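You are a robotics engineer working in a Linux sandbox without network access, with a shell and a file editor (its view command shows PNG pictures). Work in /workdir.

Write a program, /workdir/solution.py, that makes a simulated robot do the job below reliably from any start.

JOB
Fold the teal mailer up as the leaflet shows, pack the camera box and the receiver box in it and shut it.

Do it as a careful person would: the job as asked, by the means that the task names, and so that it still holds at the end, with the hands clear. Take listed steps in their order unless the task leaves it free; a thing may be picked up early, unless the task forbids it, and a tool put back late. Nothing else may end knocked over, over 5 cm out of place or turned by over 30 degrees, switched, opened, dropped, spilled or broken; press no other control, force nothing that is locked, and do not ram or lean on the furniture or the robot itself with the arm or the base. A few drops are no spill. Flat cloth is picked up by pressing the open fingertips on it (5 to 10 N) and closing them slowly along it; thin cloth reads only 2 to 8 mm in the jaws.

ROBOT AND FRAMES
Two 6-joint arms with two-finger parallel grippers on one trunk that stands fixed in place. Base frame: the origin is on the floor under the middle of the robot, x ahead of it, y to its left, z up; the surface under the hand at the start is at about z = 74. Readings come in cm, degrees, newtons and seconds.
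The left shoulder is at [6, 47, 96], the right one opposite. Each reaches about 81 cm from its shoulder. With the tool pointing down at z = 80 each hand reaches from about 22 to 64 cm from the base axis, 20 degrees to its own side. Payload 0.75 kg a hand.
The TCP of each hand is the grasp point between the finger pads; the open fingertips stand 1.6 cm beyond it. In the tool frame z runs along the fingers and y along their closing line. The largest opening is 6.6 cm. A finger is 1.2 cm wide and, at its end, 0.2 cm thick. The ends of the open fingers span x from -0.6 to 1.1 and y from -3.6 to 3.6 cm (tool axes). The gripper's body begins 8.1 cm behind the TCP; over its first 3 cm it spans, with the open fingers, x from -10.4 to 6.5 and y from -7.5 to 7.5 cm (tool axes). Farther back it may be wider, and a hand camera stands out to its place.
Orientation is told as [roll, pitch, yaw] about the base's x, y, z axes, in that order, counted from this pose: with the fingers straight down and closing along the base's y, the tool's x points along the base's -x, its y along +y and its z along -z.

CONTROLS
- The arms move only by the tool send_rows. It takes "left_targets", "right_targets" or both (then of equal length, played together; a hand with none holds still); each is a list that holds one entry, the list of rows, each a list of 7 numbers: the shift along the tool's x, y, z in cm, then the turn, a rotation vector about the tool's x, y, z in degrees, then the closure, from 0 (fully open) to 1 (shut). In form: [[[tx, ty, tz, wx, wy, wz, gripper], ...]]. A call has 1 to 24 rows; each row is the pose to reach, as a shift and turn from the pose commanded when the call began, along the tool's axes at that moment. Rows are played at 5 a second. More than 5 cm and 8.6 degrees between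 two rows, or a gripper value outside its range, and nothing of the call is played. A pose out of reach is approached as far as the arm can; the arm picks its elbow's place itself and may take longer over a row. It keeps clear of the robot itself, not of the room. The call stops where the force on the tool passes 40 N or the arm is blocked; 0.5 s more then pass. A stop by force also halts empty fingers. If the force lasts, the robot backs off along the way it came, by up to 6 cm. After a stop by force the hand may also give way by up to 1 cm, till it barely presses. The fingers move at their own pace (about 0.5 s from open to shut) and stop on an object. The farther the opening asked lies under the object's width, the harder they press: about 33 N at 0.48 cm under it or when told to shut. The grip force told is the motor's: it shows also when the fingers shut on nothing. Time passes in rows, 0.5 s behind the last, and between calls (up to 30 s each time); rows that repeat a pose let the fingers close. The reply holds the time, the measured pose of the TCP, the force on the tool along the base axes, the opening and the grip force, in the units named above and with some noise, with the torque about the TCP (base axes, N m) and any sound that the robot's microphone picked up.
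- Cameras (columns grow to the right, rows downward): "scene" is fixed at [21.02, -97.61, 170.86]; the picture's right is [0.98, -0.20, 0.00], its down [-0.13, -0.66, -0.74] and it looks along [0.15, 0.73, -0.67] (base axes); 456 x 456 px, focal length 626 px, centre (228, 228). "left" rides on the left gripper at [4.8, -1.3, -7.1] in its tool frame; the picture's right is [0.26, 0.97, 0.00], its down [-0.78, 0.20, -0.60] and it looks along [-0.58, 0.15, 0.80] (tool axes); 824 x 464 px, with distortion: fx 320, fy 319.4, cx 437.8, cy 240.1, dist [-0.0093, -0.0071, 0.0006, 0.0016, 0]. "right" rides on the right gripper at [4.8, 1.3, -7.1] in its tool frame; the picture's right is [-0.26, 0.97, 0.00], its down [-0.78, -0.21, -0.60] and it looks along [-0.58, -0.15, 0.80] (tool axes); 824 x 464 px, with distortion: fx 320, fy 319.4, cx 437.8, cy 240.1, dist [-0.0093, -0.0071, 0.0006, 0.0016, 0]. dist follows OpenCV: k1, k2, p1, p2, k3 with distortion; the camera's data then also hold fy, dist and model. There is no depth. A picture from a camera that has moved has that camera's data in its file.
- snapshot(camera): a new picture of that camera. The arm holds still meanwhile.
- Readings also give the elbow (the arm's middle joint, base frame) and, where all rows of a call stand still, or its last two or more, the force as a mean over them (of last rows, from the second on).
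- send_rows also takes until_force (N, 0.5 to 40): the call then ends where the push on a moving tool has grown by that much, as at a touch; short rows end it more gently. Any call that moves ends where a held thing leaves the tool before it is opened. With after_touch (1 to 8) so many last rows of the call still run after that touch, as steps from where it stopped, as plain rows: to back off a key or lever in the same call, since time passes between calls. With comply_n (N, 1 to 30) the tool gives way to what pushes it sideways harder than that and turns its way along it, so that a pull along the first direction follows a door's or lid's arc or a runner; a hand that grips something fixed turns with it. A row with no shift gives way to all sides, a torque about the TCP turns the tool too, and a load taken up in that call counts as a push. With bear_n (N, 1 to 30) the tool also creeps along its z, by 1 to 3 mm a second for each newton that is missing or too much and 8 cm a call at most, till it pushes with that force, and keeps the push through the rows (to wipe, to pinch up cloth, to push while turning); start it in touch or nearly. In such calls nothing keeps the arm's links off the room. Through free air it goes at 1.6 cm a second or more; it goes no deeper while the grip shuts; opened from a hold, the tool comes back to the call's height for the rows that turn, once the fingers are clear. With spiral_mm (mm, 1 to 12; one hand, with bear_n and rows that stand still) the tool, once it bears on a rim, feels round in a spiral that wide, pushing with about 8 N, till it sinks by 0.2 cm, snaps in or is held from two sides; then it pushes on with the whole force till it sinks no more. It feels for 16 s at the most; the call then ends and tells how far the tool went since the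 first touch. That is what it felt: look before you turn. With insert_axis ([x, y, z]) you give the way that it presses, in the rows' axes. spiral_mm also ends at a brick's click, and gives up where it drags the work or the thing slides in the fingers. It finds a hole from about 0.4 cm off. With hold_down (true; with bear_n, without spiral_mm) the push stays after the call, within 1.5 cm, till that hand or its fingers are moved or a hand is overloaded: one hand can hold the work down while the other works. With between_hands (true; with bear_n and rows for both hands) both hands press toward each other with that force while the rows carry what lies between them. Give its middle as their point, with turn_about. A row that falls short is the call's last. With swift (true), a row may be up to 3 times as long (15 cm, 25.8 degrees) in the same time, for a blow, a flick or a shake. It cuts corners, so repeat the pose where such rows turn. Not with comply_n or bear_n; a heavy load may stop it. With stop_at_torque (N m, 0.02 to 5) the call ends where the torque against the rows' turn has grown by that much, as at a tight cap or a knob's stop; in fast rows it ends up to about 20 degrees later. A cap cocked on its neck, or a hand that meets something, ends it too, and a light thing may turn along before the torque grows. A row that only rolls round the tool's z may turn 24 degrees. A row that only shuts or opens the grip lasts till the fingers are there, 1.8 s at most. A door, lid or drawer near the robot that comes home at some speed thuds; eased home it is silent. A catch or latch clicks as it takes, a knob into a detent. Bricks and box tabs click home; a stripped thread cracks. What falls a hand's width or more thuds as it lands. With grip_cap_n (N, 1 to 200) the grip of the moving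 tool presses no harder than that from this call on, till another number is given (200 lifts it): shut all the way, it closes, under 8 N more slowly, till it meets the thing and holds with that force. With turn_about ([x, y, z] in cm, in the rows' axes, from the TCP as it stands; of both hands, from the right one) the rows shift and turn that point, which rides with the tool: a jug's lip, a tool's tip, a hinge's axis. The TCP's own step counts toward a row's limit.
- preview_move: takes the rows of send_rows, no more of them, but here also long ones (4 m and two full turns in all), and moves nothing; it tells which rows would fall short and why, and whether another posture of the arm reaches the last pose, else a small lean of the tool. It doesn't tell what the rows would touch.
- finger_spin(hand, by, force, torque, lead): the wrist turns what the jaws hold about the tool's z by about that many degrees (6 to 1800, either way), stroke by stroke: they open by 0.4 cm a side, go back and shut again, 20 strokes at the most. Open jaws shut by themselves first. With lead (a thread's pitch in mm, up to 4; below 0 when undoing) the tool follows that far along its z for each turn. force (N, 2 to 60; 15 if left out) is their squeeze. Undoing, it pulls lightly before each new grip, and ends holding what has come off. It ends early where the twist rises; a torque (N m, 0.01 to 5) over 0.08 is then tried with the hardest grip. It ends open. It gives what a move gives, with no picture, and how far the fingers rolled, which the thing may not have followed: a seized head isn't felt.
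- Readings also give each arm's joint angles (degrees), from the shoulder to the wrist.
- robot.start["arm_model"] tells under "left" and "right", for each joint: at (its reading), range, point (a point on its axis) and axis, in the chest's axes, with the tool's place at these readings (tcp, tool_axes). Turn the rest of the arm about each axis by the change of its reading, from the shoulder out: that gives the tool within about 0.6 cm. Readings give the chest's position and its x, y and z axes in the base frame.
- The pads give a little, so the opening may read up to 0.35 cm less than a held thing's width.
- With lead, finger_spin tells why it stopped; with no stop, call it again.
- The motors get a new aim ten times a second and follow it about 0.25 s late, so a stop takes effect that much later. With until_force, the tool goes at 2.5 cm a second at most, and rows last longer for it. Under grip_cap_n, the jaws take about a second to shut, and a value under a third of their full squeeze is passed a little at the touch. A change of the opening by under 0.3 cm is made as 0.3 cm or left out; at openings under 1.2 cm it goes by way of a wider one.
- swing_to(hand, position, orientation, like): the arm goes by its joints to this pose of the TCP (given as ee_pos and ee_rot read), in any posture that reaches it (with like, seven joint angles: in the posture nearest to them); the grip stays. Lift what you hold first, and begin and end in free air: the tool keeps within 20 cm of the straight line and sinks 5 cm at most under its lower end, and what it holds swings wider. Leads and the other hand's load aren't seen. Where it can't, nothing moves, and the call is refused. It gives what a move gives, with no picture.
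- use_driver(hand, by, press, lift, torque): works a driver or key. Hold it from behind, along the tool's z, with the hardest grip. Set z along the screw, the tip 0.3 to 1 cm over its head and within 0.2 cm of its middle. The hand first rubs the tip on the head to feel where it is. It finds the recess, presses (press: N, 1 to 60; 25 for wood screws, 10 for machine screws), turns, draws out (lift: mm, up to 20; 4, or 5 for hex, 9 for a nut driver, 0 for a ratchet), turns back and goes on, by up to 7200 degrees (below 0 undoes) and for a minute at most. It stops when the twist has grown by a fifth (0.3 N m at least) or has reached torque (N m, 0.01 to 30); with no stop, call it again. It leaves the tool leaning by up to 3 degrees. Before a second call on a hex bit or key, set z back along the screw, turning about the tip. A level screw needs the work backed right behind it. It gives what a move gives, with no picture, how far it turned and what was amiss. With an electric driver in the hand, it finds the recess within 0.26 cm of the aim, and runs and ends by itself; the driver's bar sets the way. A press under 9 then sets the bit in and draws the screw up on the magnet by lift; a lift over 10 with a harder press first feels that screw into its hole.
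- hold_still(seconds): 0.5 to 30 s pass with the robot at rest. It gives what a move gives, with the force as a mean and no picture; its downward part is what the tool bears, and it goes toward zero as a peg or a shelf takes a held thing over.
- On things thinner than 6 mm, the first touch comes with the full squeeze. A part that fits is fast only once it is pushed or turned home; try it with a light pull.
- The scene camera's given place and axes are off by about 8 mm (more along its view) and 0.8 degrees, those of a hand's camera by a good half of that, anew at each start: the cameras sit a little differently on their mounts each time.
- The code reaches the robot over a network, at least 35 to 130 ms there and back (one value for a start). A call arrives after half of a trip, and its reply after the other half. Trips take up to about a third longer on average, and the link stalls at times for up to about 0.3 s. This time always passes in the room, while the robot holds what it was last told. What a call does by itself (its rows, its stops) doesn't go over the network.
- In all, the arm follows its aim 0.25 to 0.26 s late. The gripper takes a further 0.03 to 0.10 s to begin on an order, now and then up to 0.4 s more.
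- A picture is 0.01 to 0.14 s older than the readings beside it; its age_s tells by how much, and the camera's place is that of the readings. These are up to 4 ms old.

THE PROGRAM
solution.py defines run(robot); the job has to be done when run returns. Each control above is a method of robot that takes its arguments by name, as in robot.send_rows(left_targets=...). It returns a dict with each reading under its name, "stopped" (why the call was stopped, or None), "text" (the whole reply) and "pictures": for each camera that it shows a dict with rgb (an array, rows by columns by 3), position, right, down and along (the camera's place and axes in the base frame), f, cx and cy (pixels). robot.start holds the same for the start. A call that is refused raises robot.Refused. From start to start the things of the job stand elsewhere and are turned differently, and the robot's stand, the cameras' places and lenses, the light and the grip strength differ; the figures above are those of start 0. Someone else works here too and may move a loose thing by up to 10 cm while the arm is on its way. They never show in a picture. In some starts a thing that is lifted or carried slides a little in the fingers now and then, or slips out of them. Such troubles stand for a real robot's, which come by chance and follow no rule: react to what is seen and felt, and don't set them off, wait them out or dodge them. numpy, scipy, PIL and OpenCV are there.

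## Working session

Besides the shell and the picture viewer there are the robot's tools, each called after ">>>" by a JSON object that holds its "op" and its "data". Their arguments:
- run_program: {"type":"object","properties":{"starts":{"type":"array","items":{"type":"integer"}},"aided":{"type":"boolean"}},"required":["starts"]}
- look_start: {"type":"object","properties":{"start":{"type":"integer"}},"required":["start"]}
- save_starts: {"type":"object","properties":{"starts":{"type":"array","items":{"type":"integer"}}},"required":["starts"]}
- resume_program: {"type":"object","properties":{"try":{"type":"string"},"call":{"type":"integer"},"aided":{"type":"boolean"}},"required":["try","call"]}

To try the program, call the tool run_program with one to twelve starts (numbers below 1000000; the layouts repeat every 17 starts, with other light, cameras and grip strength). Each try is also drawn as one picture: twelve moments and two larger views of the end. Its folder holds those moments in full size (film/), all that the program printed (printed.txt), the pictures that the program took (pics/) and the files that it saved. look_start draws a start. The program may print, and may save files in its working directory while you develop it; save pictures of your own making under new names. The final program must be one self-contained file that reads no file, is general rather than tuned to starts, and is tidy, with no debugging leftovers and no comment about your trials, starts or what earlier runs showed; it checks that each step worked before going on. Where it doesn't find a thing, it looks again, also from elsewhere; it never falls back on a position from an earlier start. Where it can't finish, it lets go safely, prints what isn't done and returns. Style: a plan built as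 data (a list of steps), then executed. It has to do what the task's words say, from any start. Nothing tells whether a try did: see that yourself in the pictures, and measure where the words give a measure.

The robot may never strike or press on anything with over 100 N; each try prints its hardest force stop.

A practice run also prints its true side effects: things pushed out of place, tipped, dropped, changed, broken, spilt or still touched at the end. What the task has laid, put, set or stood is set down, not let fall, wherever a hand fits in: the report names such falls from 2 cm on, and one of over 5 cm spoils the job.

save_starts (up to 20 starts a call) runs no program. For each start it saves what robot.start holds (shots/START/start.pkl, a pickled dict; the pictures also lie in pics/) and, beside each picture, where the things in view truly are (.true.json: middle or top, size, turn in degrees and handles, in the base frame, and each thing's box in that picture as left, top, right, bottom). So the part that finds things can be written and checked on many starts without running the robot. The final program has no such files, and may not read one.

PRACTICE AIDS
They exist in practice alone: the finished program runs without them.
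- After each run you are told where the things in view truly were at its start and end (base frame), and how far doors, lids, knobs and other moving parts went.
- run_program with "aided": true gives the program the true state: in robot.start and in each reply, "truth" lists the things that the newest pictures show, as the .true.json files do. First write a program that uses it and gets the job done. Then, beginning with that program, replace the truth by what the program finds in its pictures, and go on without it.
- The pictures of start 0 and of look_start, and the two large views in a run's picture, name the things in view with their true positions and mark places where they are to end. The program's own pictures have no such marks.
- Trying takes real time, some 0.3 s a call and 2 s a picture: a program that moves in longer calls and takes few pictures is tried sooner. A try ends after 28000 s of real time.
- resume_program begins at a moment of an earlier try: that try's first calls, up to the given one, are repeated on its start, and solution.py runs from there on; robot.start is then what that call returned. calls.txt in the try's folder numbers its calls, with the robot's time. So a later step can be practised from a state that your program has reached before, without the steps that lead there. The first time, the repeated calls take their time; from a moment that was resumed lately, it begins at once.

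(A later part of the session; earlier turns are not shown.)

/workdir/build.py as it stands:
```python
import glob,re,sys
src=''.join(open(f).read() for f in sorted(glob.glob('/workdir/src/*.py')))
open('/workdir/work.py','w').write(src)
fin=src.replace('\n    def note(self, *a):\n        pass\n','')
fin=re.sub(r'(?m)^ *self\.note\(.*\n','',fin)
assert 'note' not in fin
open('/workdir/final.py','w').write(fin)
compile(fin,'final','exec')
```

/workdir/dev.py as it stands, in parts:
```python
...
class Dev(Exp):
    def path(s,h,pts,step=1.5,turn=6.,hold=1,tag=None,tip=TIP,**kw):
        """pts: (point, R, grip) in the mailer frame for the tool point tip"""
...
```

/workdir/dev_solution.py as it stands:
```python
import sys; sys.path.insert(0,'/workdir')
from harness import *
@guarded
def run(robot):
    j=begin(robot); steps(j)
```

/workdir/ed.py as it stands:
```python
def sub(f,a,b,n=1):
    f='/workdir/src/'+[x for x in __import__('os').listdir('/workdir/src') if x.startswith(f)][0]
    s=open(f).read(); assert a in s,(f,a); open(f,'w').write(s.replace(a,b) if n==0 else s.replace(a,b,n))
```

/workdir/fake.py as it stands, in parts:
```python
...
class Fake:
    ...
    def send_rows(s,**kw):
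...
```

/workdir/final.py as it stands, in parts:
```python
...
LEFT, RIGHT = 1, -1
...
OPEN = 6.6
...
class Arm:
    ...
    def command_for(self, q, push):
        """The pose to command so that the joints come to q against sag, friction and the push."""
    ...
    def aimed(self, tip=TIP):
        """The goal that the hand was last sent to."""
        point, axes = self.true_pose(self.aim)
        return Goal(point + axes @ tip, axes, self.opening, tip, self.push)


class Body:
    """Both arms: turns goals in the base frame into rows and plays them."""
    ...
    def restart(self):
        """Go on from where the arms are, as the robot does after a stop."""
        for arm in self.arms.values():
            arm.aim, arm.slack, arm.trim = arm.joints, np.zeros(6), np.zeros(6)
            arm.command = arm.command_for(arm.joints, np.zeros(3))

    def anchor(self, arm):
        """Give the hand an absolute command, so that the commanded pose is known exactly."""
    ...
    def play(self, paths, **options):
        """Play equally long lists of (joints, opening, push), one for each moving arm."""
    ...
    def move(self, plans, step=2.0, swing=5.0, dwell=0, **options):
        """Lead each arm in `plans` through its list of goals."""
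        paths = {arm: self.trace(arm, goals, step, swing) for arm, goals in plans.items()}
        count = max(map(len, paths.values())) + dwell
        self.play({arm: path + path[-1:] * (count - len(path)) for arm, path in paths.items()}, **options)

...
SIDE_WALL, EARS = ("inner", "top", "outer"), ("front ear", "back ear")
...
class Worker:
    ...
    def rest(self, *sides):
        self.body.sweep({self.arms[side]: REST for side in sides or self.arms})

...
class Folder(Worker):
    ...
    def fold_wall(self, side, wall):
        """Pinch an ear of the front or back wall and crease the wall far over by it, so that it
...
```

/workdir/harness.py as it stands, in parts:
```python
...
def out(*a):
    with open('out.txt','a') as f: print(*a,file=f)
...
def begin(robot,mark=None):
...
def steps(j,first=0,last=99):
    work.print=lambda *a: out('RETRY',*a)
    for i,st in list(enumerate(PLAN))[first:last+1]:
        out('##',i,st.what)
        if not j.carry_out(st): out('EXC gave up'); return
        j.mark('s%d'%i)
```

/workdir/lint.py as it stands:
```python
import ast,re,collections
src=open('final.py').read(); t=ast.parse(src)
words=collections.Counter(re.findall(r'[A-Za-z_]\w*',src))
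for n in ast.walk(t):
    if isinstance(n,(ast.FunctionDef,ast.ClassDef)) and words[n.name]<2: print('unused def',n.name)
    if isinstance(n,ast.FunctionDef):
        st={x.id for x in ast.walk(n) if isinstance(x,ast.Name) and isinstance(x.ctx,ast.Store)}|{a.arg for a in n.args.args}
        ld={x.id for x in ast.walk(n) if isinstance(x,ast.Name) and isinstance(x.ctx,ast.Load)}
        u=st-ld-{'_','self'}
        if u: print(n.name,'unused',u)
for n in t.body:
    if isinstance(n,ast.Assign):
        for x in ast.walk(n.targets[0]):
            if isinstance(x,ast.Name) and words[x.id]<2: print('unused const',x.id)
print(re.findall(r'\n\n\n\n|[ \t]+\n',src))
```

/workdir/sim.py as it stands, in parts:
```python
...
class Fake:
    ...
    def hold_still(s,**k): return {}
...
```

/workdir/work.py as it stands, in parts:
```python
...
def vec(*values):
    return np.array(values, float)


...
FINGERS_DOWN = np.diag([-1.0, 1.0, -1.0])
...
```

>>> {"op": "resume_program", "data": {"try": "runs/116_start1022", "call": 126, "aided": true}}

```text
start 1022: the program ran to its end; ended at 244 s after 6 calls; force stops 0; side effects: parcel left back ear is still touched; parcel right inner is still touched; picture: runs/117_start1022/film.png
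truly, at the start (base frame, cm): teal mailer middle [29.5, -1.4, 74.1], turned -60.0 degrees; camera box middle [29.9, 28.6, 75.0], turned 31.0 degrees; teal mailer inside top [29.9, -1.2, 74.3], turned -60.0 degrees; receiver box middle [27.3, -28.2, 74.9], turned 94.0 degrees; teal mailer right outer wall middle [35.7, -12.3, 74.1], turned to -0.0 degrees (shut 90.0, open 0.0); teal mailer right wall top middle [37.4, -15.3, 74.1], turned to 0.0 degrees (shut 90.0, open 0.0); teal mailer right front ear middle [27.7, -15.7, 74.1], turned to -0.0 degrees (shut 90.0, open 0.0); teal mailer right inner wall middle [39.1, -18.3, 74.1], turned to 0.0 degrees (shut 90.0, open 0.0); teal mailer right back ear middle [42.7, -7.1, 74.1], turned to 0.0 degrees (shut 90.0, open 0.0); teal mailer front wall middle [21.9, -5.8, 74.1], turned to 0.0 degrees (shut 90.0, open 0.0); teal mailer left outer wall middle [23.3, 9.4, 74.1], turned to -0.0 degrees (shut 90.0, open 0.0); teal mailer back wall middle [37.2, 2.9, 74.1], turned to -0.0 degrees (shut 90.0, open 0.0); teal mailer left back ear middle [31.3, 12.8, 74.1], turned to 0.0 degrees (shut 90.0, open 0.0); teal mailer left wall top middle [21.6, 12.4, 74.1], turned to 0.0 degrees (shut 90.0, open 0.0); teal mailer left inner wall middle [19.9, 15.4, 74.1], turned to 0.0 degrees (shut 90.0, open 0.0); teal mailer left front ear middle [16.3, 4.2, 74.1], turned to -0.0 degrees (shut 90.0, open 0.0)
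truly, at the end (base frame, cm): teal mailer middle [29.1, 0.1, 74.8], turned -85.0 degrees; camera box middle [35.5, 43.2, 75.0], turned 2.0 degrees; teal mailer inside top [29.5, 0.1, 74.9], turned -85.0 degrees; receiver box middle [36.2, -43.1, 74.9], turned -178.0 degrees; teal mailer left back ear middle [34.9, 12.0, 77.0], turned to -25.2 degrees (shut 90.0, open 0.0); teal mailer right inner wall middle [30.7, -19.1, 74.1], turned to 6.5 degrees (shut 90.0, open 0.0); teal mailer right wall top middle [30.4, -15.7, 74.2], turned to 4.1 degrees (shut 90.0, open 0.0); teal mailer right outer wall middle [30.1, -12.3, 74.8], turned to -14.3 degrees (shut 90.0, open 0.0); teal mailer left lid wing middle [34.0, 11.8, 85.9], turned to 0.1 degrees (shut 90.0, open 0.0); teal mailer left outer wall middle [28.1, 12.5, 74.1], turned to 3.8 degrees (shut 90.0, open 0.0); teal mailer left wall top middle [27.8, 16.0, 74.2], turned to 0.4 degrees (shut 90.0, open 0.0); teal mailer right back ear middle [35.7, -10.7, 78.5], turned to -1.0 degrees (shut 90.0, open 0.0); teal mailer left inner wall middle [27.5, 19.4, 74.2], turned to -0.0 degrees (shut 90.0, open 0.0); teal mailer right front ear middle [21.4, -12.0, 75.5], turned to 0.2 degrees (shut 90.0, open 0.0); teal mailer back wall middle [34.8, 0.8, 77.9], turned to 89.2 degrees (shut 90.0, open 0.0); teal mailer lid middle [34.8, 1.3, 86.5], turned to 0.0 degrees (shut 90.0, open 0.0)
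truly, parts that move: teal mailer right outer wall turns from 90 (shut) to 0 (open) degrees: -0 at the start, -14.4 to 0.2 on the way, -14.3 at the end; teal mailer right wall top turns from 90 (shut) to 0 (open) degrees: 0 at the start, -0.4 to 4.1 on the way, 4.1 at the end; teal mailer right front ear turns from 90 (shut) to 0 (open) degrees: -0 at the start, -0 to 0.2 on the way, 0.2 at the end; teal mailer right inner wall turns from 90 (shut) to 0 (open) degrees: 0 at the start, 0 to 6.5 on the way, 6.5 at the end; teal mailer right back ear turns from 90 (shut) to 0 (open) degrees: 0 at the start, -13.3 to 0.2 on the way, -1 at the end; teal mailer front wall turns from 90 (shut) to 0 (open) degrees: 0 at the start, 0 to 0.1 on the way, 0.1 at the end; teal mailer left outer wall turns from 90 (shut) to 0 (open) degrees: -0 at the start, -0.1 to 3.8 on the way, 3.8 at the end; teal mailer back wall turns from 90 (shut) to 0 (open) degrees: -0 at the start, -0 to 142.4 on the way, 89.2 at the end
start 238.0 R [30.29, -18.84, 75.57] [16.3, -2.1, 6.1] F [-1.1, -0.1, 17.0] [0.03, 0.17, 0.03] [42.9, 24.9, 0.0, 125.1, 33.5, 21.7, 6.1] L [33.92, 12.43, 77.84] [-0.1, 2.3, 5.2] None
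still 239.1 R [30.29, -18.84, 75.57] [16.3, -2.1, 6.1] F [-0.4, -0.8, 17.2] [0.06, 0.17, 0.05] [42.9, 24.9, 0.0, 125.1, 33.5, 21.7, 6.1] L [33.92, 12.43, 77.84] [-0.5, 2.8, 7.5] None
still 240.2 R [30.29, -18.84, 75.56] [16.4, -2.1, 6.1] F [0.2, -1.1, 16.3] [0.05, 0.18, 0.01] [42.9, 24.9, 0.0, 125.1, 33.5, 21.7, 6.1] L [33.92, 12.43, 77.84] [-1.9, 3.5, 7.6] None
still 241.2 R [30.29, -18.84, 75.56] [16.4, -2.1, 6.1] F [-0.8, -0.7, 16.5] [0.05, 0.13, 0.02] [42.9, 24.9, 0.0, 125.1, 33.5, 21.7, 6.1] L [33.92, 12.43, 77.83] [-1.0, 1.9, 7.0] None
rows 242.2 R [30.29, -18.84, 75.56] [16.4, -2.1, 6.1] F [-2.1, -0.3, 17.1] [0.06, 0.17, 0.03] [42.9, 24.9, 0.0, 125.1, 33.5, 21.7, 6.1] L [33.92, 12.43, 77.83] [-1.2, 3.0, 8.2] None
rows 243.1 R [30.29, -18.84, 75.56] [16.4, -2.1, 6.1] F [-0.7, -0.8, 17.1] [0.04, 0.11, 0.03] [42.9, 24.9, 0.0, 125.1, 33.5, 21.7, 6.1] L [33.92, 12.43, 77.83] [-1.2, 2.6, 7.5] None
rows 244.1 R [30.29, -18.84, 75.56] [16.4, -2.1, 6.1] F [0.1, -0.7, 16.6] [0.05, 0.16, 0.02] [42.9, 24.9, 0.0, 125.1, 33.5, 21.7, 6.1] L [33.92, 12.43, 77.84] [-0.9, 3.1, 6.9] None
```

```bash
cd /workdir && cat > solution.py <<'EOF'
def show(r, tag):
    print(tag, r["clock"], "R", r["right_ee_pos"], r["right_ee_rot"], "F", r["right_force"], r["right_torque"], r["right_joint angles"], "L", r["left_ee_pos"], r["left_force"], r["left_gripper_width"], r.get("stopped"))
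def run(robot):
    show(robot.start, "start")
    print(robot.start["text"][:1500])
    for k in range(2):
        show(robot.hold_still(seconds=0.5), "still")
EOF
sed -n 125,130p runs/116_start1022/calls.txt; grep -n "" runs/113_start1000/calls.txt | sed -n 150,185p | cut -d: -f2 | tr '\n' ';'
```

```text
125 232.8 s hold_still
126 238.0 s send_rows
127 238.8 s send_rows
128 240.0 s send_rows
129 241.7 s send_rows
130 243.6 s send_rows
150 280.7 s send_rows;151 282.1 s send_rows;152 284.6 s send_rows;153 286.8 s send_rows;154 288.6 s send_rows;155 289.4 s send_rows;156 290.6 s send_rows;157 292.1 s send_rows;158 293.9 s send_rows;159 294.7 s swing_to;160 295.9 s send_rows;161 297.4 s send_rows;162 299.4 s send_rows;163 300.2 s swing_to;164 303.5 s send_rows;165 304.6 s hold_still;166 304.6 s snapshot;167 304.7 s snapshot;168 307.4 s send_rows;169 308.7 s send_rows;170 309.5 s send_rows;171 310.2 s send_rows;172 312.0 s send_rows;173 314.5 s send_rows;174 315.9 s send_rows;175 316.6 s send_rows;176 317.4 s send_rows;177 319.1 s send_rows;178 321.2 s send_rows;179 324.6 s send_rows;180 326.0 s send_rows;181 328.5 s send_rows;182 330.7 s send_rows;183 332.5 s send_rows;184 335.4 s send_rows;185 337.4 s send_rows;
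```

>>> {"op": "resume_program", "data": {"try": "runs/116_start1022", "call": 127, "aided": false}}

```text
start 1022: the program ran to its end; ended at 241 s after 2 calls; force stops 1, the hardest at 40 N; side effects: parcel right inner is still touched; picture: runs/118_start1022/film.png
truly, at the start (base frame, cm): teal mailer middle [29.5, -1.4, 74.1], turned -60.0 degrees; camera box middle [29.9, 28.6, 75.0], turned 31.0 degrees; teal mailer inside top [29.9, -1.2, 74.3], turned -60.0 degrees; receiver box middle [27.3, -28.2, 74.9], turned 94.0 degrees; teal mailer right outer wall middle [35.7, -12.3, 74.1], turned to -0.0 degrees (shut 90.0, open 0.0); teal mailer right wall top middle [37.4, -15.3, 74.1], turned to 0.0 degrees (shut 90.0, open 0.0); teal mailer right front ear middle [27.7, -15.7, 74.1], turned to -0.0 degrees (shut 90.0, open 0.0); teal mailer right inner wall middle [39.1, -18.3, 74.1], turned to 0.0 degrees (shut 90.0, open 0.0); teal mailer right back ear middle [42.7, -7.1, 74.1], turned to 0.0 degrees (shut 90.0, open 0.0); teal mailer front wall middle [21.9, -5.8, 74.1], turned to 0.0 degrees (shut 90.0, open 0.0); teal mailer left outer wall middle [23.3, 9.4, 74.1], turned to -0.0 degrees (shut 90.0, open 0.0); teal mailer back wall middle [37.2, 2.9, 74.1], turned to -0.0 degrees (shut 90.0, open 0.0); teal mailer left back ear middle [31.3, 12.8, 74.1], turned to 0.0 degrees (shut 90.0, open 0.0); teal mailer left wall top middle [21.6, 12.4, 74.1], turned to 0.0 degrees (shut 90.0, open 0.0); teal mailer left inner wall middle [19.9, 15.4, 74.1], turned to 0.0 degrees (shut 90.0, open 0.0); teal mailer left front ear middle [16.3, 4.2, 74.1], turned to -0.0 degrees (shut 90.0, open 0.0)
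truly, at the end (base frame, cm): teal mailer middle [29.1, 0.2, 74.2], turned -85.0 degrees; camera box middle [35.5, 43.2, 75.0], turned 2.0 degrees; teal mailer inside top [29.5, 0.3, 74.3], turned -85.0 degrees; receiver box middle [36.2, -43.1, 74.9], turned -178.0 degrees; teal mailer left back ear middle [35.6, 11.8, 77.0], turned to -34.9 degrees (shut 90.0, open 0.0); teal mailer right inner wall middle [30.6, -19.1, 74.1], turned to 0.5 degrees (shut 90.0, open 0.0); teal mailer right wall top middle [30.4, -15.7, 74.2], turned to -0.5 degrees (shut 90.0, open 0.0); teal mailer right outer wall middle [30.1, -12.2, 74.2], turned to 0.0 degrees (shut 90.0, open 0.0); teal mailer left lid wing middle [35.3, 11.3, 85.9], turned to 0.1 degrees (shut 90.0, open 0.0); teal mailer left outer wall middle [28.0, 12.7, 74.2], turned to 0.1 degrees (shut 90.0, open 0.0); teal mailer left wall top middle [27.8, 16.2, 74.2], turned to 0.5 degrees (shut 90.0, open 0.0); teal mailer right back ear middle [36.0, -10.7, 77.1], turned to -1.0 degrees (shut 90.0, open 0.0); teal mailer left inner wall middle [27.5, 19.6, 74.2], turned to -0.0 degrees (shut 90.0, open 0.0); teal mailer right front ear middle [21.4, -11.9, 74.2], turned to 0.1 degrees (shut 90.0, open 0.0); teal mailer back wall middle [35.1, 0.7, 77.3], turned to 83.0 degrees (shut 90.0, open 0.0); teal mailer lid middle [36.1, 0.8, 85.9], turned to 0.0 degrees (shut 90.0, open 0.0)
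truly, parts that move: teal mailer right outer wall turns from 90 (shut) to 0 (open) degrees: -0 at the start, -14.4 to -0 on the way, 0 at the end; teal mailer right wall top turns from 90 (shut) to 0 (open) degrees: 0 at the start, -0.5 to 4.1 on the way, -0.5 at the end; teal mailer right front ear turns from 90 (shut) to 0 (open) degrees: -0 at the start, -0 to 0.2 on the way, 0.1 at the end; teal mailer right inner wall turns from 90 (shut) to 0 (open) degrees: 0 at the start, 0 to 6.5 on the way, 0.5 at the end; teal mailer right back ear turns from 90 (shut) to 0 (open) degrees: 0 at the start, -1 to 0 on the way, -1 at the end; teal mailer front wall turns from 90 (shut) to 0 (open) degrees: 0 at the start, 0 to 0 on the way, 0 at the end; teal mailer left outer wall turns from 90 (shut) to 0 (open) degrees: -0 at the start, -0 to 3.8 on the way, 0.1 at the end; teal mailer back wall turns from 90 (shut) to 0 (open) degrees: -0 at the start, -0 to 89.2 on the way, 83 at the end
start 238.8 R [30.27, -18.79, 75.62] [16.4, -2.1, 5.8] F [0.4, 0.4, 3.7] [-0.06, 0.29, 0.0] [43.0, 24.9, 0.0, 125.1, 33.4, 21.8, 6.6] L [34.13, 12.41, 77.85] [0.3, -0.1, -0.3] 2.51 stopped in row 1 (right hand): the force on the tool passed its limit at 40 N (the readings are from after the stop); the commanded pose is now the measured one
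clock: 238.8
left_ee_pos: [34.13, 12.41, 77.85]
left_ee_rot: [6.3, -55.3, -118.8]
left_force: [0.3, -0.1, -0.3]
left_torque: [0.07, -0.1, 0.09]
left_gripper_width: 2.51
left_finger_force: 0.0
left_joint angles: [29.4, 40.3, 0.0, 109.3, 77.3, 56.7, -147.6]
left_elbow: [26.92, 35.2, 114.99]
right_ee_pos: [30.27, -18.79, 75.62]
right_ee_rot: [16.4, -2.1, 5.8]
right_force: [0.4, 0.4, 3.7]
right_torque: [-0.06, 0.29, 0.0]
right_gripper_width: 0.0
right_finger_force: 0.0
right_joint angles: [43.0, 24.9, 0.0, 125.1, 33.4, 21.8, 6.6]
right_elbow: [19.21, -34.7, 120.71]
left joints allow a turn about the tool's z of: [20.0, -320.0]
chest position: [0.01, 0.0, 95.99]
chest axes: [[1.0, 0.0, 0.0], [0.0, 1.0, -0.0001], [0.0, 0.0001, 1.0]]
stops so far: 1, the hardest at 40 N
stopped in row 1 (right hand): the force on the tool passed its limit at 40 N (the readings are from after the stop); the commanded pose is now the measured one
still 239.8 R [30.27, -18.77, 75.63] [16.3, -2.1, 5.8] F [0.3, 0.9, 3.4] [0.0, 0.2, -0.03] [43.1, 24.8, 0.0, 125.1, 33.2, 21.7, 6.7] L [34.12, 12.42, 77.84] [-0.6, 0.2, -0.6] 2.51 None
still 240.9 R [30.27, -18.77, 75.63] [16.3, -2.2, 5.9] F [-0.8, 0.3, 1.7] [0.04, 0.15, -0.07] [43.1, 24.8, 0.0, 125.0, 33.2, 21.7, 6.7] L [34.11, 12.42, 77.84] [0.0, 0.3, -1.2] 2.51 None
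```

```bash
cd /workdir && sed -n 1,150p src/a_base.py; cat > solution.py <<'EOF'
import sys; sys.path.insert(0,'/workdir')
from work import *
np.set_printoptions(precision=2,suppress=True,linewidth=200)
def run(robot):
    s=robot.start
    for name,d in (("left",vec(0,0,-6)),("right",vec(0,0,-6))):
        p=np.array(s[name+"_ee_pos"]); R=Rotation.from_euler("xyz",s[name+"_ee_rot"],degrees=True).as_matrix()@FINGERS_DOWN.T
        g=0.62 if name=="left" else 1
        def rows(a,b): return {name+"_targets":[[[*(a+(b-a)*k/4),0,0,0,g] for k in (1,2,3,4,4,4)]]}
        r=robot.send_rows(**rows(0*d,d)); P1=np.array(r[name+"_ee_pos"]); J1=np.array(r[name+"_joint angles"])
        r=robot.send_rows(**rows(0*d,d/2)); P1b=np.array(r[name+"_ee_pos"]); J1b=np.array(r[name+"_joint angles"])
        r=robot.swing_to(hand=name,position=(p+R@d).tolist(),orientation=s[name+"_ee_rot"],like=list(J1)); P2=np.array(r[name+"_ee_pos"])
        r=robot.send_rows(**rows(0*d,-d/4))
        r=robot.send_rows(**rows(0*d,d*3/4)); P2b=np.array(r[name+"_ee_pos"]); J2b=np.array(r[name+"_joint angles"])
        print(name,"target",p+R@d*1.5,"relative",P1b,"absolute",P2b,"dJ",J1b-J2b)
EOF
```

```text
"""Fold the teal mailer, pack the camera box and the receiver box in it and shut it.

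Lengths are in cm, angles in degrees, forces in newtons.  The mailer frame has its origin on the
table under the middle of the mailer's floor, X toward the lid, Y to the left and Z up.
"""
from collections import namedtuple
from contextlib import suppress

import cv2
import numpy as np
from scipy import ndimage
from scipy.spatial.transform import Rotation

TABLE = 74.0
LEFT, RIGHT = 1, -1
EX, EY, EZ = np.eye(3)


class Trouble(Exception):
    """A move or a look did not go as planned."""


class LostHold(Trouble):
    """The robot stopped because what was between the fingers left them."""


# ---------------------------------------------------------------------------------- geometry

def turn(vector):
    return Rotation.from_rotvec(vector, degrees=True).as_matrix()


def turn_vector(matrix):
    return Rotation.from_matrix(matrix).as_rotvec(degrees=True)


def axis_turn(axis, angle):
    c, s = np.cos(np.radians(angle)), np.sin(np.radians(angle))
    i, j = (axis + 1) % 3, (axis + 2) % 3
    matrix = np.eye(3)
    matrix[i, i], matrix[i, j], matrix[j, i], matrix[j, j] = c, -s, s, c
    return matrix


def rx(angle):
    return axis_turn(0, angle)


def ry(angle):
    return axis_turn(1, angle)


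def rz(angle):
    return axis_turn(2, angle)


def cos(angle):
    return np.cos(np.radians(angle))


def sin(angle):
    return np.sin(np.radians(angle))


def bearing(vector):
    return np.degrees(np.arctan2(vector[1], vector[0]))


def wrap(angle, period=360):
    return (angle + period / 2) % period - period / 2


def vec(*values):
    return np.array(values, float)


def between(table, key):
    """The values of a table of {key: values}, interpolated at this key."""
    return np.array([np.interp(key, list(table), column) for column in zip(*table.values())])


def robust_fit(residuals, x, mean, spread, scale, rounds=4):
    """Gauss-Newton with Cauchy weights and a Gaussian prior."""
    x, prior = np.array(x, float), np.diag(1 / np.asarray(spread, float) ** 2)
    for _ in range(rounds):
        r = residuals(x)
        jacobian = np.array([(residuals(x + d) - r) / 0.01 for d in 0.01 * np.eye(len(x))]).T
        weighted = jacobian / (scale ** 2 + r ** 2)[:, None]
        normal = weighted.T @ jacobian + prior
        x -= np.linalg.solve(normal, weighted.T @ r + prior @ (x - mean))
    return x


# -------------------------------------------------------------------------------------- arms

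FINGERS_DOWN = np.diag([-1.0, 1.0, -1.0])
FLANGE = np.array([[0.0, 0.0, 1.0], [0.0, 1.0, 0.0], [-1.0, 0.0, 0.0]])
UPPER_ARM, ELBOW_OFFSET, FOREARM, HAND = 30.594, 11.31, 30.0, 20.0
JOINT_STIFFNESS = vec(66, 210, 210, 40, 150, 10)      # N m per radian
OPEN = 6.6
THINNEST = 0.08                                       # the least opening that reads with card in the jaws
TIP = vec(0.22, 0, 1.57)                              # between the fingertips, in the tool frame
FINGER_CORNERS = np.array([[0.68, -3.33, 1.55], [0.68, 3.33, 1.55]])

# A goal for a hand: the tool's point `tip` goes to `point`, with these axes and this opening,
# while the hand pushes with the force `push`.
Goal = namedtuple("Goal", "point axes opening tip push", defaults=(None, TIP, np.zeros(3)))


def tool(heading, lean=0, spin=0):
    """Tool axes with the fingers pointing `lean` off straight down, toward `heading`."""
    return rz(heading) @ ry(-lean) @ FINGERS_DOWN @ rz(spin)


class Arm:
    """Kinematics of one arm, with its calibration and a model of its soft, sticky joints."""

    def __init__(self, side, start):
        self.side, self.name = side, "left" if side == LEFT else "right"
        self.shoulder = np.array(start["chest position"], float) + vec(6, 47 * side, 0)
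        axes = Rotation.from_euler("xyz", start[self.name + "_ee_rot"], degrees=True).as_matrix() @ FINGERS_DOWN
        camera = start["pictures"][self.name]
        self.mount = (axes.T @ np.subtract(camera["position"], start[self.name + "_ee_pos"]),
                      axes.T @ np.array([camera["right"], camera["down"], camera["along"]], float).T)
        self.offsets, self.shift, self.tool_shift = np.zeros(6), np.zeros(3), np.zeros(3)
        self.camera_error = np.zeros(6)
        self.trim, self.slack = np.zeros(6), np.zeros(6)
        self.opening, self.push = OPEN, np.zeros(3)
        self.joints = self.rounding = self.width = self.grip = self.aim = self.command = None

    def chain(self, q):
        """Points on the six joint axes, their directions, and the pose of the tool."""
        waist = rz(-self.side * q[0])
        elbow = self.shoulder + waist @ ry(q[1] + ELBOW_OFFSET) @ EZ * UPPER_ARM
        forearm = waist @ ry(q[1] + q[2] - 90)
        wrist = elbow + forearm[:, 0] * FOREARM
        rolled = forearm @ rx(-self.side * q[3])
        axes = rolled @ ry(q[4]) @ rx(-self.side * q[5]) @ FLANGE
        points = np.array([self.shoulder, self.shoulder, elbow, wrist, wrist, wrist])
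        directions = np.array([-self.side * EZ, waist[:, 1], waist[:, 1], -self.side * forearm[:, 0],
                               rolled[:, 1], -self.side * axes[:, 2]])
        return points, directions, (wrist + HAND * axes[:, 2], axes)

    def read_pose(self, q):
        """The tool's pose as the robot reckons it from its joints."""
        return self.chain(q)[2]

    def true_pose(self, q):
        point, axes = self.read_pose(q + self.offsets)
        return point + self.shift + axes @ self.tool_shift, axes
```

>>> {"op": "resume_program", "data": {"try": "runs/116_start1022", "call": 127, "aided": false}}

```text
start 1022: the program ran to its end; ended at 255 s after 10 calls; force stops 1, the hardest at 40 N; side effects: none; picture: runs/119_start1022/film.png
truly, at the start (base frame, cm): teal mailer middle [29.5, -1.4, 74.1], turned -60.0 degrees; camera box middle [29.9, 28.6, 75.0], turned 31.0 degrees; teal mailer inside top [29.9, -1.2, 74.3], turned -60.0 degrees; receiver box middle [27.3, -28.2, 74.9], turned 94.0 degrees; teal mailer right outer wall middle [35.7, -12.3, 74.1], turned to -0.0 degrees (shut 90.0, open 0.0); teal mailer right wall top middle [37.4, -15.3, 74.1], turned to 0.0 degrees (shut 90.0, open 0.0); teal mailer right front ear middle [27.7, -15.7, 74.1], turned to -0.0 degrees (shut 90.0, open 0.0); teal mailer right inner wall middle [39.1, -18.3, 74.1], turned to 0.0 degrees (shut 90.0, open 0.0); teal mailer right back ear middle [42.7, -7.1, 74.1], turned to 0.0 degrees (shut 90.0, open 0.0); teal mailer front wall middle [21.9, -5.8, 74.1], turned to 0.0 degrees (shut 90.0, open 0.0); teal mailer left outer wall middle [23.3, 9.4, 74.1], turned to -0.0 degrees (shut 90.0, open 0.0); teal mailer back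 wall middle [37.2, 2.9, 74.1], turned to -0.0 degrees (shut 90.0, open 0.0); teal mailer left back ear middle [31.3, 12.8, 74.1], turned to 0.0 degrees (shut 90.0, open 0.0); teal mailer left wall top middle [21.6, 12.4, 74.1], turned to 0.0 degrees (shut 90.0, open 0.0); teal mailer left inner wall middle [19.9, 15.4, 74.1], turned to 0.0 degrees (shut 90.0, open 0.0); teal mailer left front ear middle [16.3, 4.2, 74.1], turned to -0.0 degrees (shut 90.0, open 0.0)
truly, at the end (base frame, cm): teal mailer middle [29.1, 0.2, 74.2], turned -85.0 degrees; camera box middle [35.5, 43.2, 75.0], turned 2.0 degrees; teal mailer inside top [29.5, 0.2, 74.3], turned -85.0 degrees; receiver box middle [36.2, -43.1, 74.9], turned -178.0 degrees; teal mailer left lid wing middle [35.3, 11.3, 85.9], turned to 0.1 degrees (shut 90.0, open 0.0); teal mailer left back ear middle [35.6, 11.8, 77.0], turned to -34.9 degrees (shut 90.0, open 0.0); teal mailer right inner wall middle [30.6, -19.1, 74.1], turned to 0.4 degrees (shut 90.0, open 0.0); teal mailer right wall top middle [30.4, -15.7, 74.2], turned to -0.4 degrees (shut 90.0, open 0.0); teal mailer left inner wall middle [27.5, 19.6, 74.2], turned to -0.0 degrees (shut 90.0, open 0.0); teal mailer left wall top middle [27.7, 16.1, 74.2], turned to 0.4 degrees (shut 90.0, open 0.0); teal mailer right outer wall middle [30.1, -12.2, 74.2], turned to 0.0 degrees (shut 90.0, open 0.0); teal mailer right lid wing middle [37.0, -9.7, 85.9], turned to 0.1 degrees (shut 90.0, open 0.0); teal mailer right back ear middle [36.0, -10.7, 77.1], turned to -1.0 degrees (shut 90.0, open 0.0); teal mailer left outer wall middle [28.0, 12.7, 74.2], turned to 0.1 degrees (shut 90.0, open 0.0); teal mailer right front ear middle [21.4, -12.0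, 74.2], turned to 0.1 degrees (shut 90.0, open 0.0); teal mailer lid middle [36.1, 0.8, 85.9], turned to 0.0 degrees (shut 90.0, open 0.0)
truly, parts that move: teal mailer right outer wall turns from 90 (shut) to 0 (open) degrees: -0 at the start, -14.4 to -0 on the way, 0 at the end; teal mailer right wall top turns from 90 (shut) to 0 (open) degrees: 0 at the start, -0.5 to 4.1 on the way, -0.4 at the end; teal mailer right front ear turns from 90 (shut) to 0 (open) degrees: -0 at the start, -0 to 0.2 on the way, 0.1 at the end; teal mailer right inner wall turns from 90 (shut) to 0 (open) degrees: 0 at the start, 0 to 6.5 on the way, 0.4 at the end; teal mailer right back ear turns from 90 (shut) to 0 (open) degrees: 0 at the start, -1 to 0 on the way, -1 at the end; teal mailer front wall turns from 90 (shut) to 0 (open) degrees: 0 at the start, 0 to 0 on the way, 0 at the end; teal mailer left outer wall turns from 90 (shut) to 0 (open) degrees: -0 at the start, -0 to 3.8 on the way, 0.1 at the end; teal mailer back wall turns from 90 (shut) to 0 (open) degrees: -0 at the start, -0 to 89.2 on the way, 83 at the end
left target [36.81 19.33 82.94] relative [36.67 19.21 82.31] absolute [36.49 19.37 81.81] dJ [-0.1 -0.4  0.  -0.2  0.2  0.5 -0.2]
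right target [ 30.21 -21.35  84.25] relative [ 30.15 -21.25  83.78] absolute [ 29.94 -21.52  83.33] dJ [ 0.2 -0.5  0.  -0.3 -0.2 -0.1 -0.1]
```

```bash
cd /workdir
python3 - <<'EOF'
from ed import sub
sub('a', '''from collections import namedtuple
''', '''import re
from collections import namedtuple
''')
sub('a', '''        self.opening, self.push = OPEN, np.zeros(3)
''', '''        self.opening, self.push, self.adrift = OPEN, np.zeros(3), True
''')
sub('a', '''            arm.command = arm.command_for(arm.joints, np.zeros(3))
''', '''            arm.command, arm.adrift = arm.command_for(arm.joints, np.zeros(3)), True
''')
sub('a', '''                                          like=np.insert(arm.aim, 2, 0).tolist()))
''', '''                                          like=np.insert(arm.aim, 2, 0).tolist()))
            arm.adrift = False
''')
sub('a', '''    def play(self, paths, **options):
        """Play equally long lists of (joints, opening, push), one for each moving arm."""
''', '''    def play(self, paths, jolts=1, **options):
        """Play equally long lists of (joints, opening, push), one for each moving arm.

        Where a jolt on the hand that only holds stops the move, that hand takes hold again and the move goes on."""
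        holds = {arm: [arm.aimed()] for arm in self.arms.values() if arm not in paths}
''')
sub('a', '''            if reason:
                self.restart()
                raise (LostHold''', '''            if reason:
                self.restart()
                jolt = re.search(r"row (\\d+) \\((\\w+) hand\\): the force", reason)
                if jolts and jolt and jolt[2] + "_targets" not in targets:
                    print("The holding hand was jolted, and takes hold again.")
                    self.move(holds, step=0.5, dwell=1, jolts=0)
                    left = {arm: path[min(first + int(jolt[1]), len(path)) - 1:] for arm, path in paths.items()}
                    return self.play(left, jolts - 1, **options)
                raise (LostHold''')
sub('a', '''        for arm in targets:
            arm.trim = np.zeros(6)
        count = 1''', '''        for arm in targets:
            arm.trim = np.zeros(6)
            if arm.adrift:
                self.anchor(arm)
        count = 1''')
sub('d', '''                    self.body.move({arm: [now._replace(point=point)]}, dwell=2)
            self.body.anchor(arm)
''', '''                    self.body.move({arm: [now._replace(point=point)]}, dwell=2)
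''')
sub('d', '''        for arm in self.arms.values():
            self.body.anchor(arm)
        self.rest()
''', '''        self.rest()
''')
sub('h', '''        self.fold_wall(LEFT, wall)
        ears''', '''        if self.mailer.folds[wall] < 60:
            self.fold_wall(LEFT, wall)
        ears''')
sub('h', '''LOOSE_WALL = {''', '''LOOSE_EARS = {side: {(ear, side): 88 for ear in EARS} for side in (LEFT, RIGHT)}
LOOSE_WALL = {''')
sub('h', 'Job.raise_wall, ["back"])', 'Job.raise_wall, ["back"], {"back": 82})')
sub('h', 'Job.raise_wall, ["front"])', 'Job.raise_wall, ["front"], {"front": 90})')
sub('h', 'Job.fold_ears, [LEFT])', 'Job.fold_ears, [LEFT], LOOSE_EARS[LEFT])')
sub('h', 'Job.fold_ears, [RIGHT])', 'Job.fold_ears, [RIGHT], LOOSE_EARS[RIGHT])')
EOF
python3 build.py; python3 lint.py; awk 'length>120' final.py; grep -h "STOP" runs/*/out.txt | sed 's/STOP [0-9]* //; s/row [0-9]*/row N/; s/at [0-9]* N/at X N/' | cut -c1-170 | sort | uniq -c | sort -rn | head; cat sm.sh o.sh
```

```text
unused def run
[]
     16    stopped in row N (left hand): the force on the tool passed its limit at X N (the readings are from after the stop); the commanded pose is now the measured one
      5    stopped in row N (right hand): the held thing left the tool; the commanded pose is now the measured one
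      3    stopped in row N (right hand): the force on the tool passed its limit at X N (the readings are from after the stop); the commanded pose is now the measured one
      2    stopped in row N (left hand): the held thing left the tool; the commanded pose is now the measured one
#!/bin/bash
# summary of the last N runs: marks, looks, stops
for d in $(ls -d /workdir/runs/* | tail -${1:-1}); do echo "=== $d"; grep -E "${2:-MARK|EXC|STOP|look|RETRY}" $d/out.txt | sed 's/\[ */[/g; s/  */ /g' | cut -c1-${3:-200}; done
#!/bin/bash
d=$(ls -d /workdir/runs/* | tail -${2:-1} | head -1); echo $d; cat $d/out.txt | sed 's/\[ */[/g; s/  */ /g' | ${1:-cat}
```

```bash
cd /workdir && cat > inject.py <<'EOF'
from harness import *
import zlib
class Faulty:
    """cuts calls short as a force stop would"""
    def __init__(s,r,mode,rate,rng): s.r=r; s.start=r.start; s.Refused=r.Refused; s.mode=mode; s.rate=rate; s.rng=rng; s.job=None; s.last=-99; s.n=0; s.on=False; s.pushes={}
    def __getattr__(s,k): return getattr(s.r,k)
    def send_rows(s,**kw):
        s.n+=1; j=s.job
        names=[k[:-8] for k in kw if k.endswith('_targets')]
        hold=[a for a in j.arms.values() if a.name not in names and np.linalg.norm(a.push)>5]
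        ok=s.on and s.n-s.last>(4 if s.mode=='A' else 70) and (s.mode=='B' or hold) and s.rng.random()<s.rate
        if not ok: return s.r.send_rows(**kw)
        s.last=s.n; rows=len(kw[names[0]+'_targets'][0]); k=int(s.rng.integers(1,rows+1))
        r=s.r.send_rows(**{key:([v[0][:k]] if key.endswith('_targets') else v) for key,v in kw.items()})
        real=None
        if hold:
            a=hold[0]; g=float(np.clip(1-a.opening/OPEN,0,1))
            r=s.r.send_rows(**{a.name+'_targets':[[[0,0,.15*i,0,0,0,g] for i in range(1,13)]]},until_force=3); real=r['stopped']
        who=hold[0].name if s.mode=='A' else names[0]
        fr=[x.name for x in traceback.extract_stack() if x.filename.endswith('work.py') and x.name not in ('play','move','go','both','carry_out')]
        out('INJECT',s.mode,'row',k,'of',rows,who,'/'.join(fr),'real:',str(real)[:40])
        r=dict(r); r['stopped']='stopped in row %d (%s hand): the force on the tool passed its limit at 40 N'%(k,who)
        return r
def faulty(robot,mode=None,rates=dict(A=.08,B=.012),seed=0):
    h=zlib.crc32(np.asarray(robot.start['pictures']['scene']['rgb']).tobytes())+seed; rng=np.random.default_rng(h)
    mode=mode or 'AB'[h%2]; f=Faulty(robot,mode,rates[mode],rng); j=begin(f); f.job=j; out('MODE',mode)
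    return j,f
EOF
cat > solution.py <<'EOF'
import sys; sys.path.insert(0,'/workdir')
from inject import *
@guarded
def run(robot):
    j,f=faulty(robot); steps(j,0,3); f.on=True; steps(j,4)
EOF
cp solution.py inj_solution.py; cp dev_solution.py solution.py; python3 sim.py 2>&1 | tail -5; cp inj_solution.py solution.py
```

```text
pinch:1341 enter_wings:1354 fold_wings:1503 {r mount-T: 1.2, hands rail/rail: 1.7}
pinch:1341 enter_wings:1355 fold_wings:1503 {hands rail/rail: 1.7}
rise:738 enter_wings:1356 fold_wings:1503 {hands rail/rail: 1.9}
crease_tuck:1382 shut_lid:1512 carry_out:1530 {r SWtip-T: 1.9}
calls 323 rows 3422
```

>>> {"op": "run_program", "data": {"starts": [300,301,302,303,304,305,306,307,308,309,310,311], "aided": true}}

```text
start 300: the program ran to its end; ended at 1200 s after 627 calls; force stops 0; side effects: none; picture: runs/120_start300/film.png
truly, at the start (base frame, cm): teal mailer middle [35.5, 3.8, 74.1], turned -59.0 degrees; camera box middle [33.8, 33.1, 75.0], turned -118.0 degrees; teal mailer inside top [35.9, 4.0, 74.3], turned -59.0 degrees; receiver box middle [32.0, -27.2, 74.9], turned -146.0 degrees; teal mailer left back ear middle [37.1, 18.1, 74.1], turned to 0.0 degrees (shut 90.0, open 0.0); teal mailer left lid wing middle [45.1, 21.8, 74.1], turned to 0.0 degrees (shut 90.0, open 0.0); teal mailer left inner wall middle [25.5, 20.4, 74.1], turned to 0.0 degrees (shut 90.0, open 0.0); teal mailer left wall top middle [27.3, 17.5, 74.1], turned to 0.0 degrees (shut 90.0, open 0.0); teal mailer left outer wall middle [29.1, 14.5, 74.1], turned to -0.0 degrees (shut 90.0, open 0.0); teal mailer right front ear middle [34.0, -10.5, 74.1], turned to -0.0 degrees (shut 90.0, open 0.0); teal mailer right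 outer wall middle [42.0, -6.9, 74.1], turned to -0.0 degrees (shut 90.0, open 0.0); teal mailer back wall middle [43.1, 8.3, 74.1], turned to -0.0 degrees (shut 90.0, open 0.0); teal mailer lid middle [50.5, 12.8, 74.1], turned to -0.0 degrees (shut 90.0, open 0.0); teal mailer right wall top middle [43.8, -9.9, 74.1], turned to 0.0 degrees (shut 90.0, open 0.0); teal mailer front wall middle [28.0, -0.7, 74.1], turned to 0.0 degrees (shut 90.0, open 0.0); teal mailer right inner wall middle [45.5, -12.9, 74.1], turned to 0.0 degrees (shut 90.0, open 0.0)
truly, at the end (base frame, cm): teal mailer right wall top middle [41.6, -9.6, 80.4], turned to 92.6 degrees (shut 90.0, open 0.0); teal mailer left wall top middle [41.1, 8.4, 80.4], turned to 92.8 degrees (shut 90.0, open 0.0); teal mailer right lid wing middle [41.7, -8.9, 77.9], turned to 89.0 degrees (shut 90.0, open 0.0); teal mailer right outer wall middle [41.6, -10.0, 77.3], turned to 89.6 degrees (shut 90.0, open 0.0); teal mailer left lid wing middle [41.2, 7.6, 77.9], turned to 88.9 degrees (shut 90.0, open 0.0); teal mailer left outer wall middle [41.1, 8.7, 77.3], turned to 89.6 degrees (shut 90.0, open 0.0); teal mailer right inner wall middle [41.6, -9.3, 77.3], turned to 86.8 degrees (shut 90.0, open 0.0); teal mailer left inner wall middle [41.1, 8.0, 77.3], turned to 86.6 degrees (shut 90.0, open 0.0); teal mailer lid middle [41.4, -0.6, 80.2], turned to 91.5 degrees (shut 90.0, open 0.0); teal mailer front wall middle [35.7, -0.8, 77.3], turned to 89.3 degrees (shut 90.0, open 0.0); teal mailer tuck flap middle [36.0, -0.8, 77.2], turned to 88.1 degrees (shut 90.0, open 0.0); teal mailer back wall middle [46.9, -0.5, 77.3], turned to 90.9 degrees (shut 90.0, open 0.0)
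truly, parts that move: teal mailer left back ear turns from 90 (shut) to 0 (open) degrees: 0 at the start, -75.5 to 145.6 on the way, 89.5 at the end; teal mailer left lid wing turns from 90 (shut) to 0 (open) degrees: 0 at the start, 0 to 91.4 on the way, 88.9 at the end; teal mailer left inner wall turns from 90 (shut) to 0 (open) degrees: 0 at the start, -0.1 to 108.6 on the way, 86.6 at the end; teal mailer left wall top turns from 90 (shut) to 0 (open) degrees: 0 at the start, -0.6 to 94.2 on the way, 92.8 at the end; teal mailer left outer wall turns from 90 (shut) to 0 (open) degrees: -0 at the start, -1 to 90.7 on the way, 89.6 at the end; teal mailer right front ear turns from 90 (shut) to 0 (open) degrees: -0 at the start, -37.9 to 141.8 on the way, 89.5 at the end; teal mailer right outer wall turns from 90 (shut) to 0 (open) degrees: -0 at the start, -11.5 to 90.4 on the way, 89.6 at the end; teal mailer back wall turns from 90 (shut) to 0 (open) degrees: -0 at the start, -0 to 141.4 on the way, 90.9 at the end

start 301: the program ran to its end; ended at 1271 s after 645 calls; force stops 1, the hardest at 43 N; side effects: none; picture: runs/120_start301/film.png
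truly, at the start (base frame, cm): teal mailer middle [31.2, -6.6, 74.1], turned -70.0 degrees; camera box middle [39.5, 19.8, 75.0], turned 120.0 degrees; teal mailer inside top [31.6, -6.5, 74.3], turned -70.0 degrees; receiver box middle [31.6, -33.2, 74.9], turned 1.0 degrees; teal mailer right inner wall middle [37.8, -24.9, 74.1], turned to 0.0 degrees (shut 90.0, open 0.0); teal mailer right wall top middle [36.6, -21.7, 74.1], turned to 0.0 degrees (shut 90.0, open 0.0); teal mailer right outer wall middle [35.5, -18.4, 74.1], turned to -0.0 degrees (shut 90.0, open 0.0); teal mailer left back ear middle [35.5, 7.1, 74.1], turned to 0.0 degrees (shut 90.0, open 0.0); teal mailer right back ear middle [43.3, -14.5, 74.1], turned to 0.0 degrees (shut 90.0, open 0.0); teal mailer left outer wall middle [27.0, 5.2, 74.1], turned to -0.0 degrees (shut 90.0, open 0.0); teal mailer right front ear middle [27.0, -20.3, 74.1], turned to -0.0 degrees (shut 90.0, open 0.0); teal mailer left wall top middle [25.9, 8.4, 74.1], turned to 0.0 degrees (shut 90.0, open 0.0); teal mailer left lid wing middle [44.1, 9.2, 74.1], turned to 0.0 degrees (shut 90.0, open 0.0); teal mailer left inner wall middle [24.7, 11.7, 74.1], turned to 0.0 degrees (shut 90.0, open 0.0); teal mailer back wall middle [39.5, -3.6, 74.1], turned to -0.0 degrees (shut 90.0, open 0.0); teal mailer right lid wing middle [51.2, -10.6, 74.1], turned to 0.0 degrees (shut 90.0, open 0.0)
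truly, at the end (base frame, cm): teal mailer right wall top middle [43.7, -11.3, 80.4], turned to 93.2 degrees (shut 90.0, open 0.0); teal mailer left wall top middle [45.1, 6.7, 80.4], turned to 94.1 degrees (shut 90.0, open 0.0); teal mailer right lid wing middle [43.9, -10.5, 77.9], turned to 89.0 degrees (shut 90.0, open 0.0); teal mailer right outer wall middle [43.7, -11.6, 77.3], turned to 89.6 degrees (shut 90.0, open 0.0); teal mailer right inner wall middle [43.7, -10.9, 77.3], turned to 86.2 degrees (shut 90.0, open 0.0); teal mailer lid middle [44.4, -2.3, 80.2], turned to 91.4 degrees (shut 90.0, open 0.0); teal mailer left outer wall middle [45.1, 7.1, 77.3], turned to 89.6 degrees (shut 90.0, open 0.0); teal mailer left lid wing middle [45.1, 6.0, 77.9], turned to 88.2 degrees (shut 90.0, open 0.0); teal mailer left inner wall middle [45.1, 6.4, 77.3], turned to 86.0 degrees (shut 90.0, open 0.0); teal mailer front wall middle [38.7, -1.8, 77.3], turned to 89.2 degrees (shut 90.0, open 0.0); teal mailer tuck flap middle [39.0, -1.8, 77.2], turned to 88.2 degrees (shut 90.0, open 0.0); teal mailer back wall middle [50.0, -2.7, 77.3], turned to 90.9 degrees (shut 90.0, open 0.0)
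truly, parts that move: teal mailer right inner wall turns from 90 (shut) to 0 (open) degrees: 0 at the start, 0 to 106.2 on the way, 86.2 at the end; teal mailer right wall top turns from 90 (shut) to 0 (open) degrees: 0 at the start, -0.5 to 99 on the way, 93.2 at the end; teal mailer right outer wall turns from 90 (shut) to 0 (open) degrees: -0 at the start, -15 to 90.4 on the way, 89.6 at the end; teal mailer left back ear turns from 90 (shut) to 0 (open) degrees: 0 at the start, -76 to 145.3 on the way, 89.5 at the end; teal mailer right back ear turns from 90 (shut) to 0 (open) degrees: 0 at the start, -13.4 to 141.7 on the way, 89.5 at the end; teal mailer left outer wall turns from 90 (shut) to 0 (open) degrees: -0 at the start, -0.9 to 90.6 on the way, 89.6 at the end; teal mailer right front ear turns from 90 (shut) to 0 (open) degrees: -0 at the start, -36.3 to 141.8 on the way, 89.5 at the end; teal mailer left wall top turns from 90 (shut) to 0 (open) degrees: 0 at the start, -0.5 to 97.4 on the way, 94.1 at the end

start 302: the program ran to its end; ended at 1129 s after 568 calls; force stops 0; side effects: none; picture: runs/120_start302/film.png
truly, at the start (base frame, cm): teal mailer middle [33.6, 6.8, 74.1], turned -89.0 degrees; camera box middle [37.5, 40.2, 75.0], turned 51.0 degrees; teal mailer inside top [34.0, 6.8, 74.3], turned -89.0 degrees; receiver box middle [38.2, -22.7, 74.9], turned 99.0 degrees; teal mailer right outer wall middle [33.8, -5.7, 74.1], turned to -0.0 degrees (shut 90.0, open 0.0); teal mailer right wall top middle [33.9, -9.2, 74.1], turned to 0.0 degrees (shut 90.0, open 0.0); teal mailer right inner wall middle [34.0, -12.6, 74.1], turned to 0.0 degrees (shut 90.0, open 0.0); teal mailer right back ear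 middle [42.5, -4.5, 74.1], turned to 0.0 degrees (shut 90.0, open 0.0); teal mailer right front ear middle [25.2, -4.8, 74.1], turned to -0.0 degrees (shut 90.0, open 0.0); teal mailer back wall middle [42.4, 7.0, 74.1], turned to -0.0 degrees (shut 90.0, open 0.0); teal mailer front wall middle [24.8, 6.7, 74.1], turned to 0.0 degrees (shut 90.0, open 0.0); teal mailer right lid wing middle [51.3, -3.4, 74.1], turned to 0.0 degrees (shut 90.0, open 0.0); teal mailer left wall top middle [33.3, 22.8, 74.1], turned to 0.0 degrees (shut 90.0, open 0.0); teal mailer left inner wall middle [33.2, 26.2, 74.1], turned to 0.0 degrees (shut 90.0, open 0.0); teal mailer left outer wall middle [33.4, 19.3, 74.1], turned to -0.0 degrees (shut 90.0, open 0.0); teal mailer left back ear middle [42.1, 18.5, 74.1], turned to 0.0 degrees (shut 90.0, open 0.0)
truly, at the end (base frame, cm): teal mailer right wall top middle [41.2, -9.5, 80.4], turned to 93.0 degrees (shut 90.0, open 0.0); teal mailer left wall top middle [40.4, 8.5, 80.4], turned to 92.9 degrees (shut 90.0, open 0.0); teal mailer right lid wing middle [41.3, -8.7, 77.9], turned to 89.0 degrees (shut 90.0, open 0.0); teal mailer right outer wall middle [41.2, -9.8, 77.3], turned to 89.6 degrees (shut 90.0, open 0.0); teal mailer left lid wing middle [40.5, 7.8, 77.9], turned to 88.8 degrees (shut 90.0, open 0.0); teal mailer left outer wall middle [40.3, 8.9, 77.3], turned to 89.6 degrees (shut 90.0, open 0.0); teal mailer right inner wall middle [41.2, -9.1, 77.3], turned to 86.4 degrees (shut 90.0, open 0.0); teal mailer left inner wall middle [40.4, 8.2, 77.3], turned to 86.7 degrees (shut 90.0, open 0.0); teal mailer lid middle [40.8, -0.5, 80.2], turned to 91.5 degrees (shut 90.0, open 0.0); teal mailer front wall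 middle [35.1, -0.7, 77.3], turned to 89.3 degrees (shut 90.0, open 0.0); teal mailer tuck flap middle [35.4, -0.7, 77.2], turned to 88.1 degrees (shut 90.0, open 0.0); teal mailer back wall middle [46.4, -0.2, 77.3], turned to 90.9 degrees (shut 90.0, open 0.0)
truly, parts that move: teal mailer right outer wall turns from 90 (shut) to 0 (open) degrees: -0 at the start, -16.1 to 90.4 on the way, 89.6 at the end; teal mailer right wall top turns from 90 (shut) to 0 (open) degrees: 0 at the start, -0.6 to 98.9 on the way, 93 at the end; teal mailer right inner wall turns from 90 (shut) to 0 (open) degrees: 0 at the start, 0 to 108.8 on the way, 86.4 at the end; teal mailer right back ear turns from 90 (shut) to 0 (open) degrees: 0 at the start, -14.1 to 139.4 on the way, 89.5 at the end; teal mailer right front ear turns from 90 (shut) to 0 (open) degrees: -0 at the start, -38 to 139 on the way, 89.5 at the end; teal mailer back wall turns from 90 (shut) to 0 (open) degrees: -0 at the start, -0 to 142.7 on the way, 90.9 at the end; teal mailer front wall turns from 90 (shut) to 0 (open) degrees: 0 at the start, -0.1 to 150.7 on the way, 89.3 at the end; teal mailer right lid wing turns from 90 (shut) to 0 (open) degrees: 0 at the start, 0 to 92.2 on the way, 89 at the end

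start 303: the program ran to its end; ended at 1122 s after 563 calls; force stops 0; side effects: none; picture: runs/120_start303/film.png
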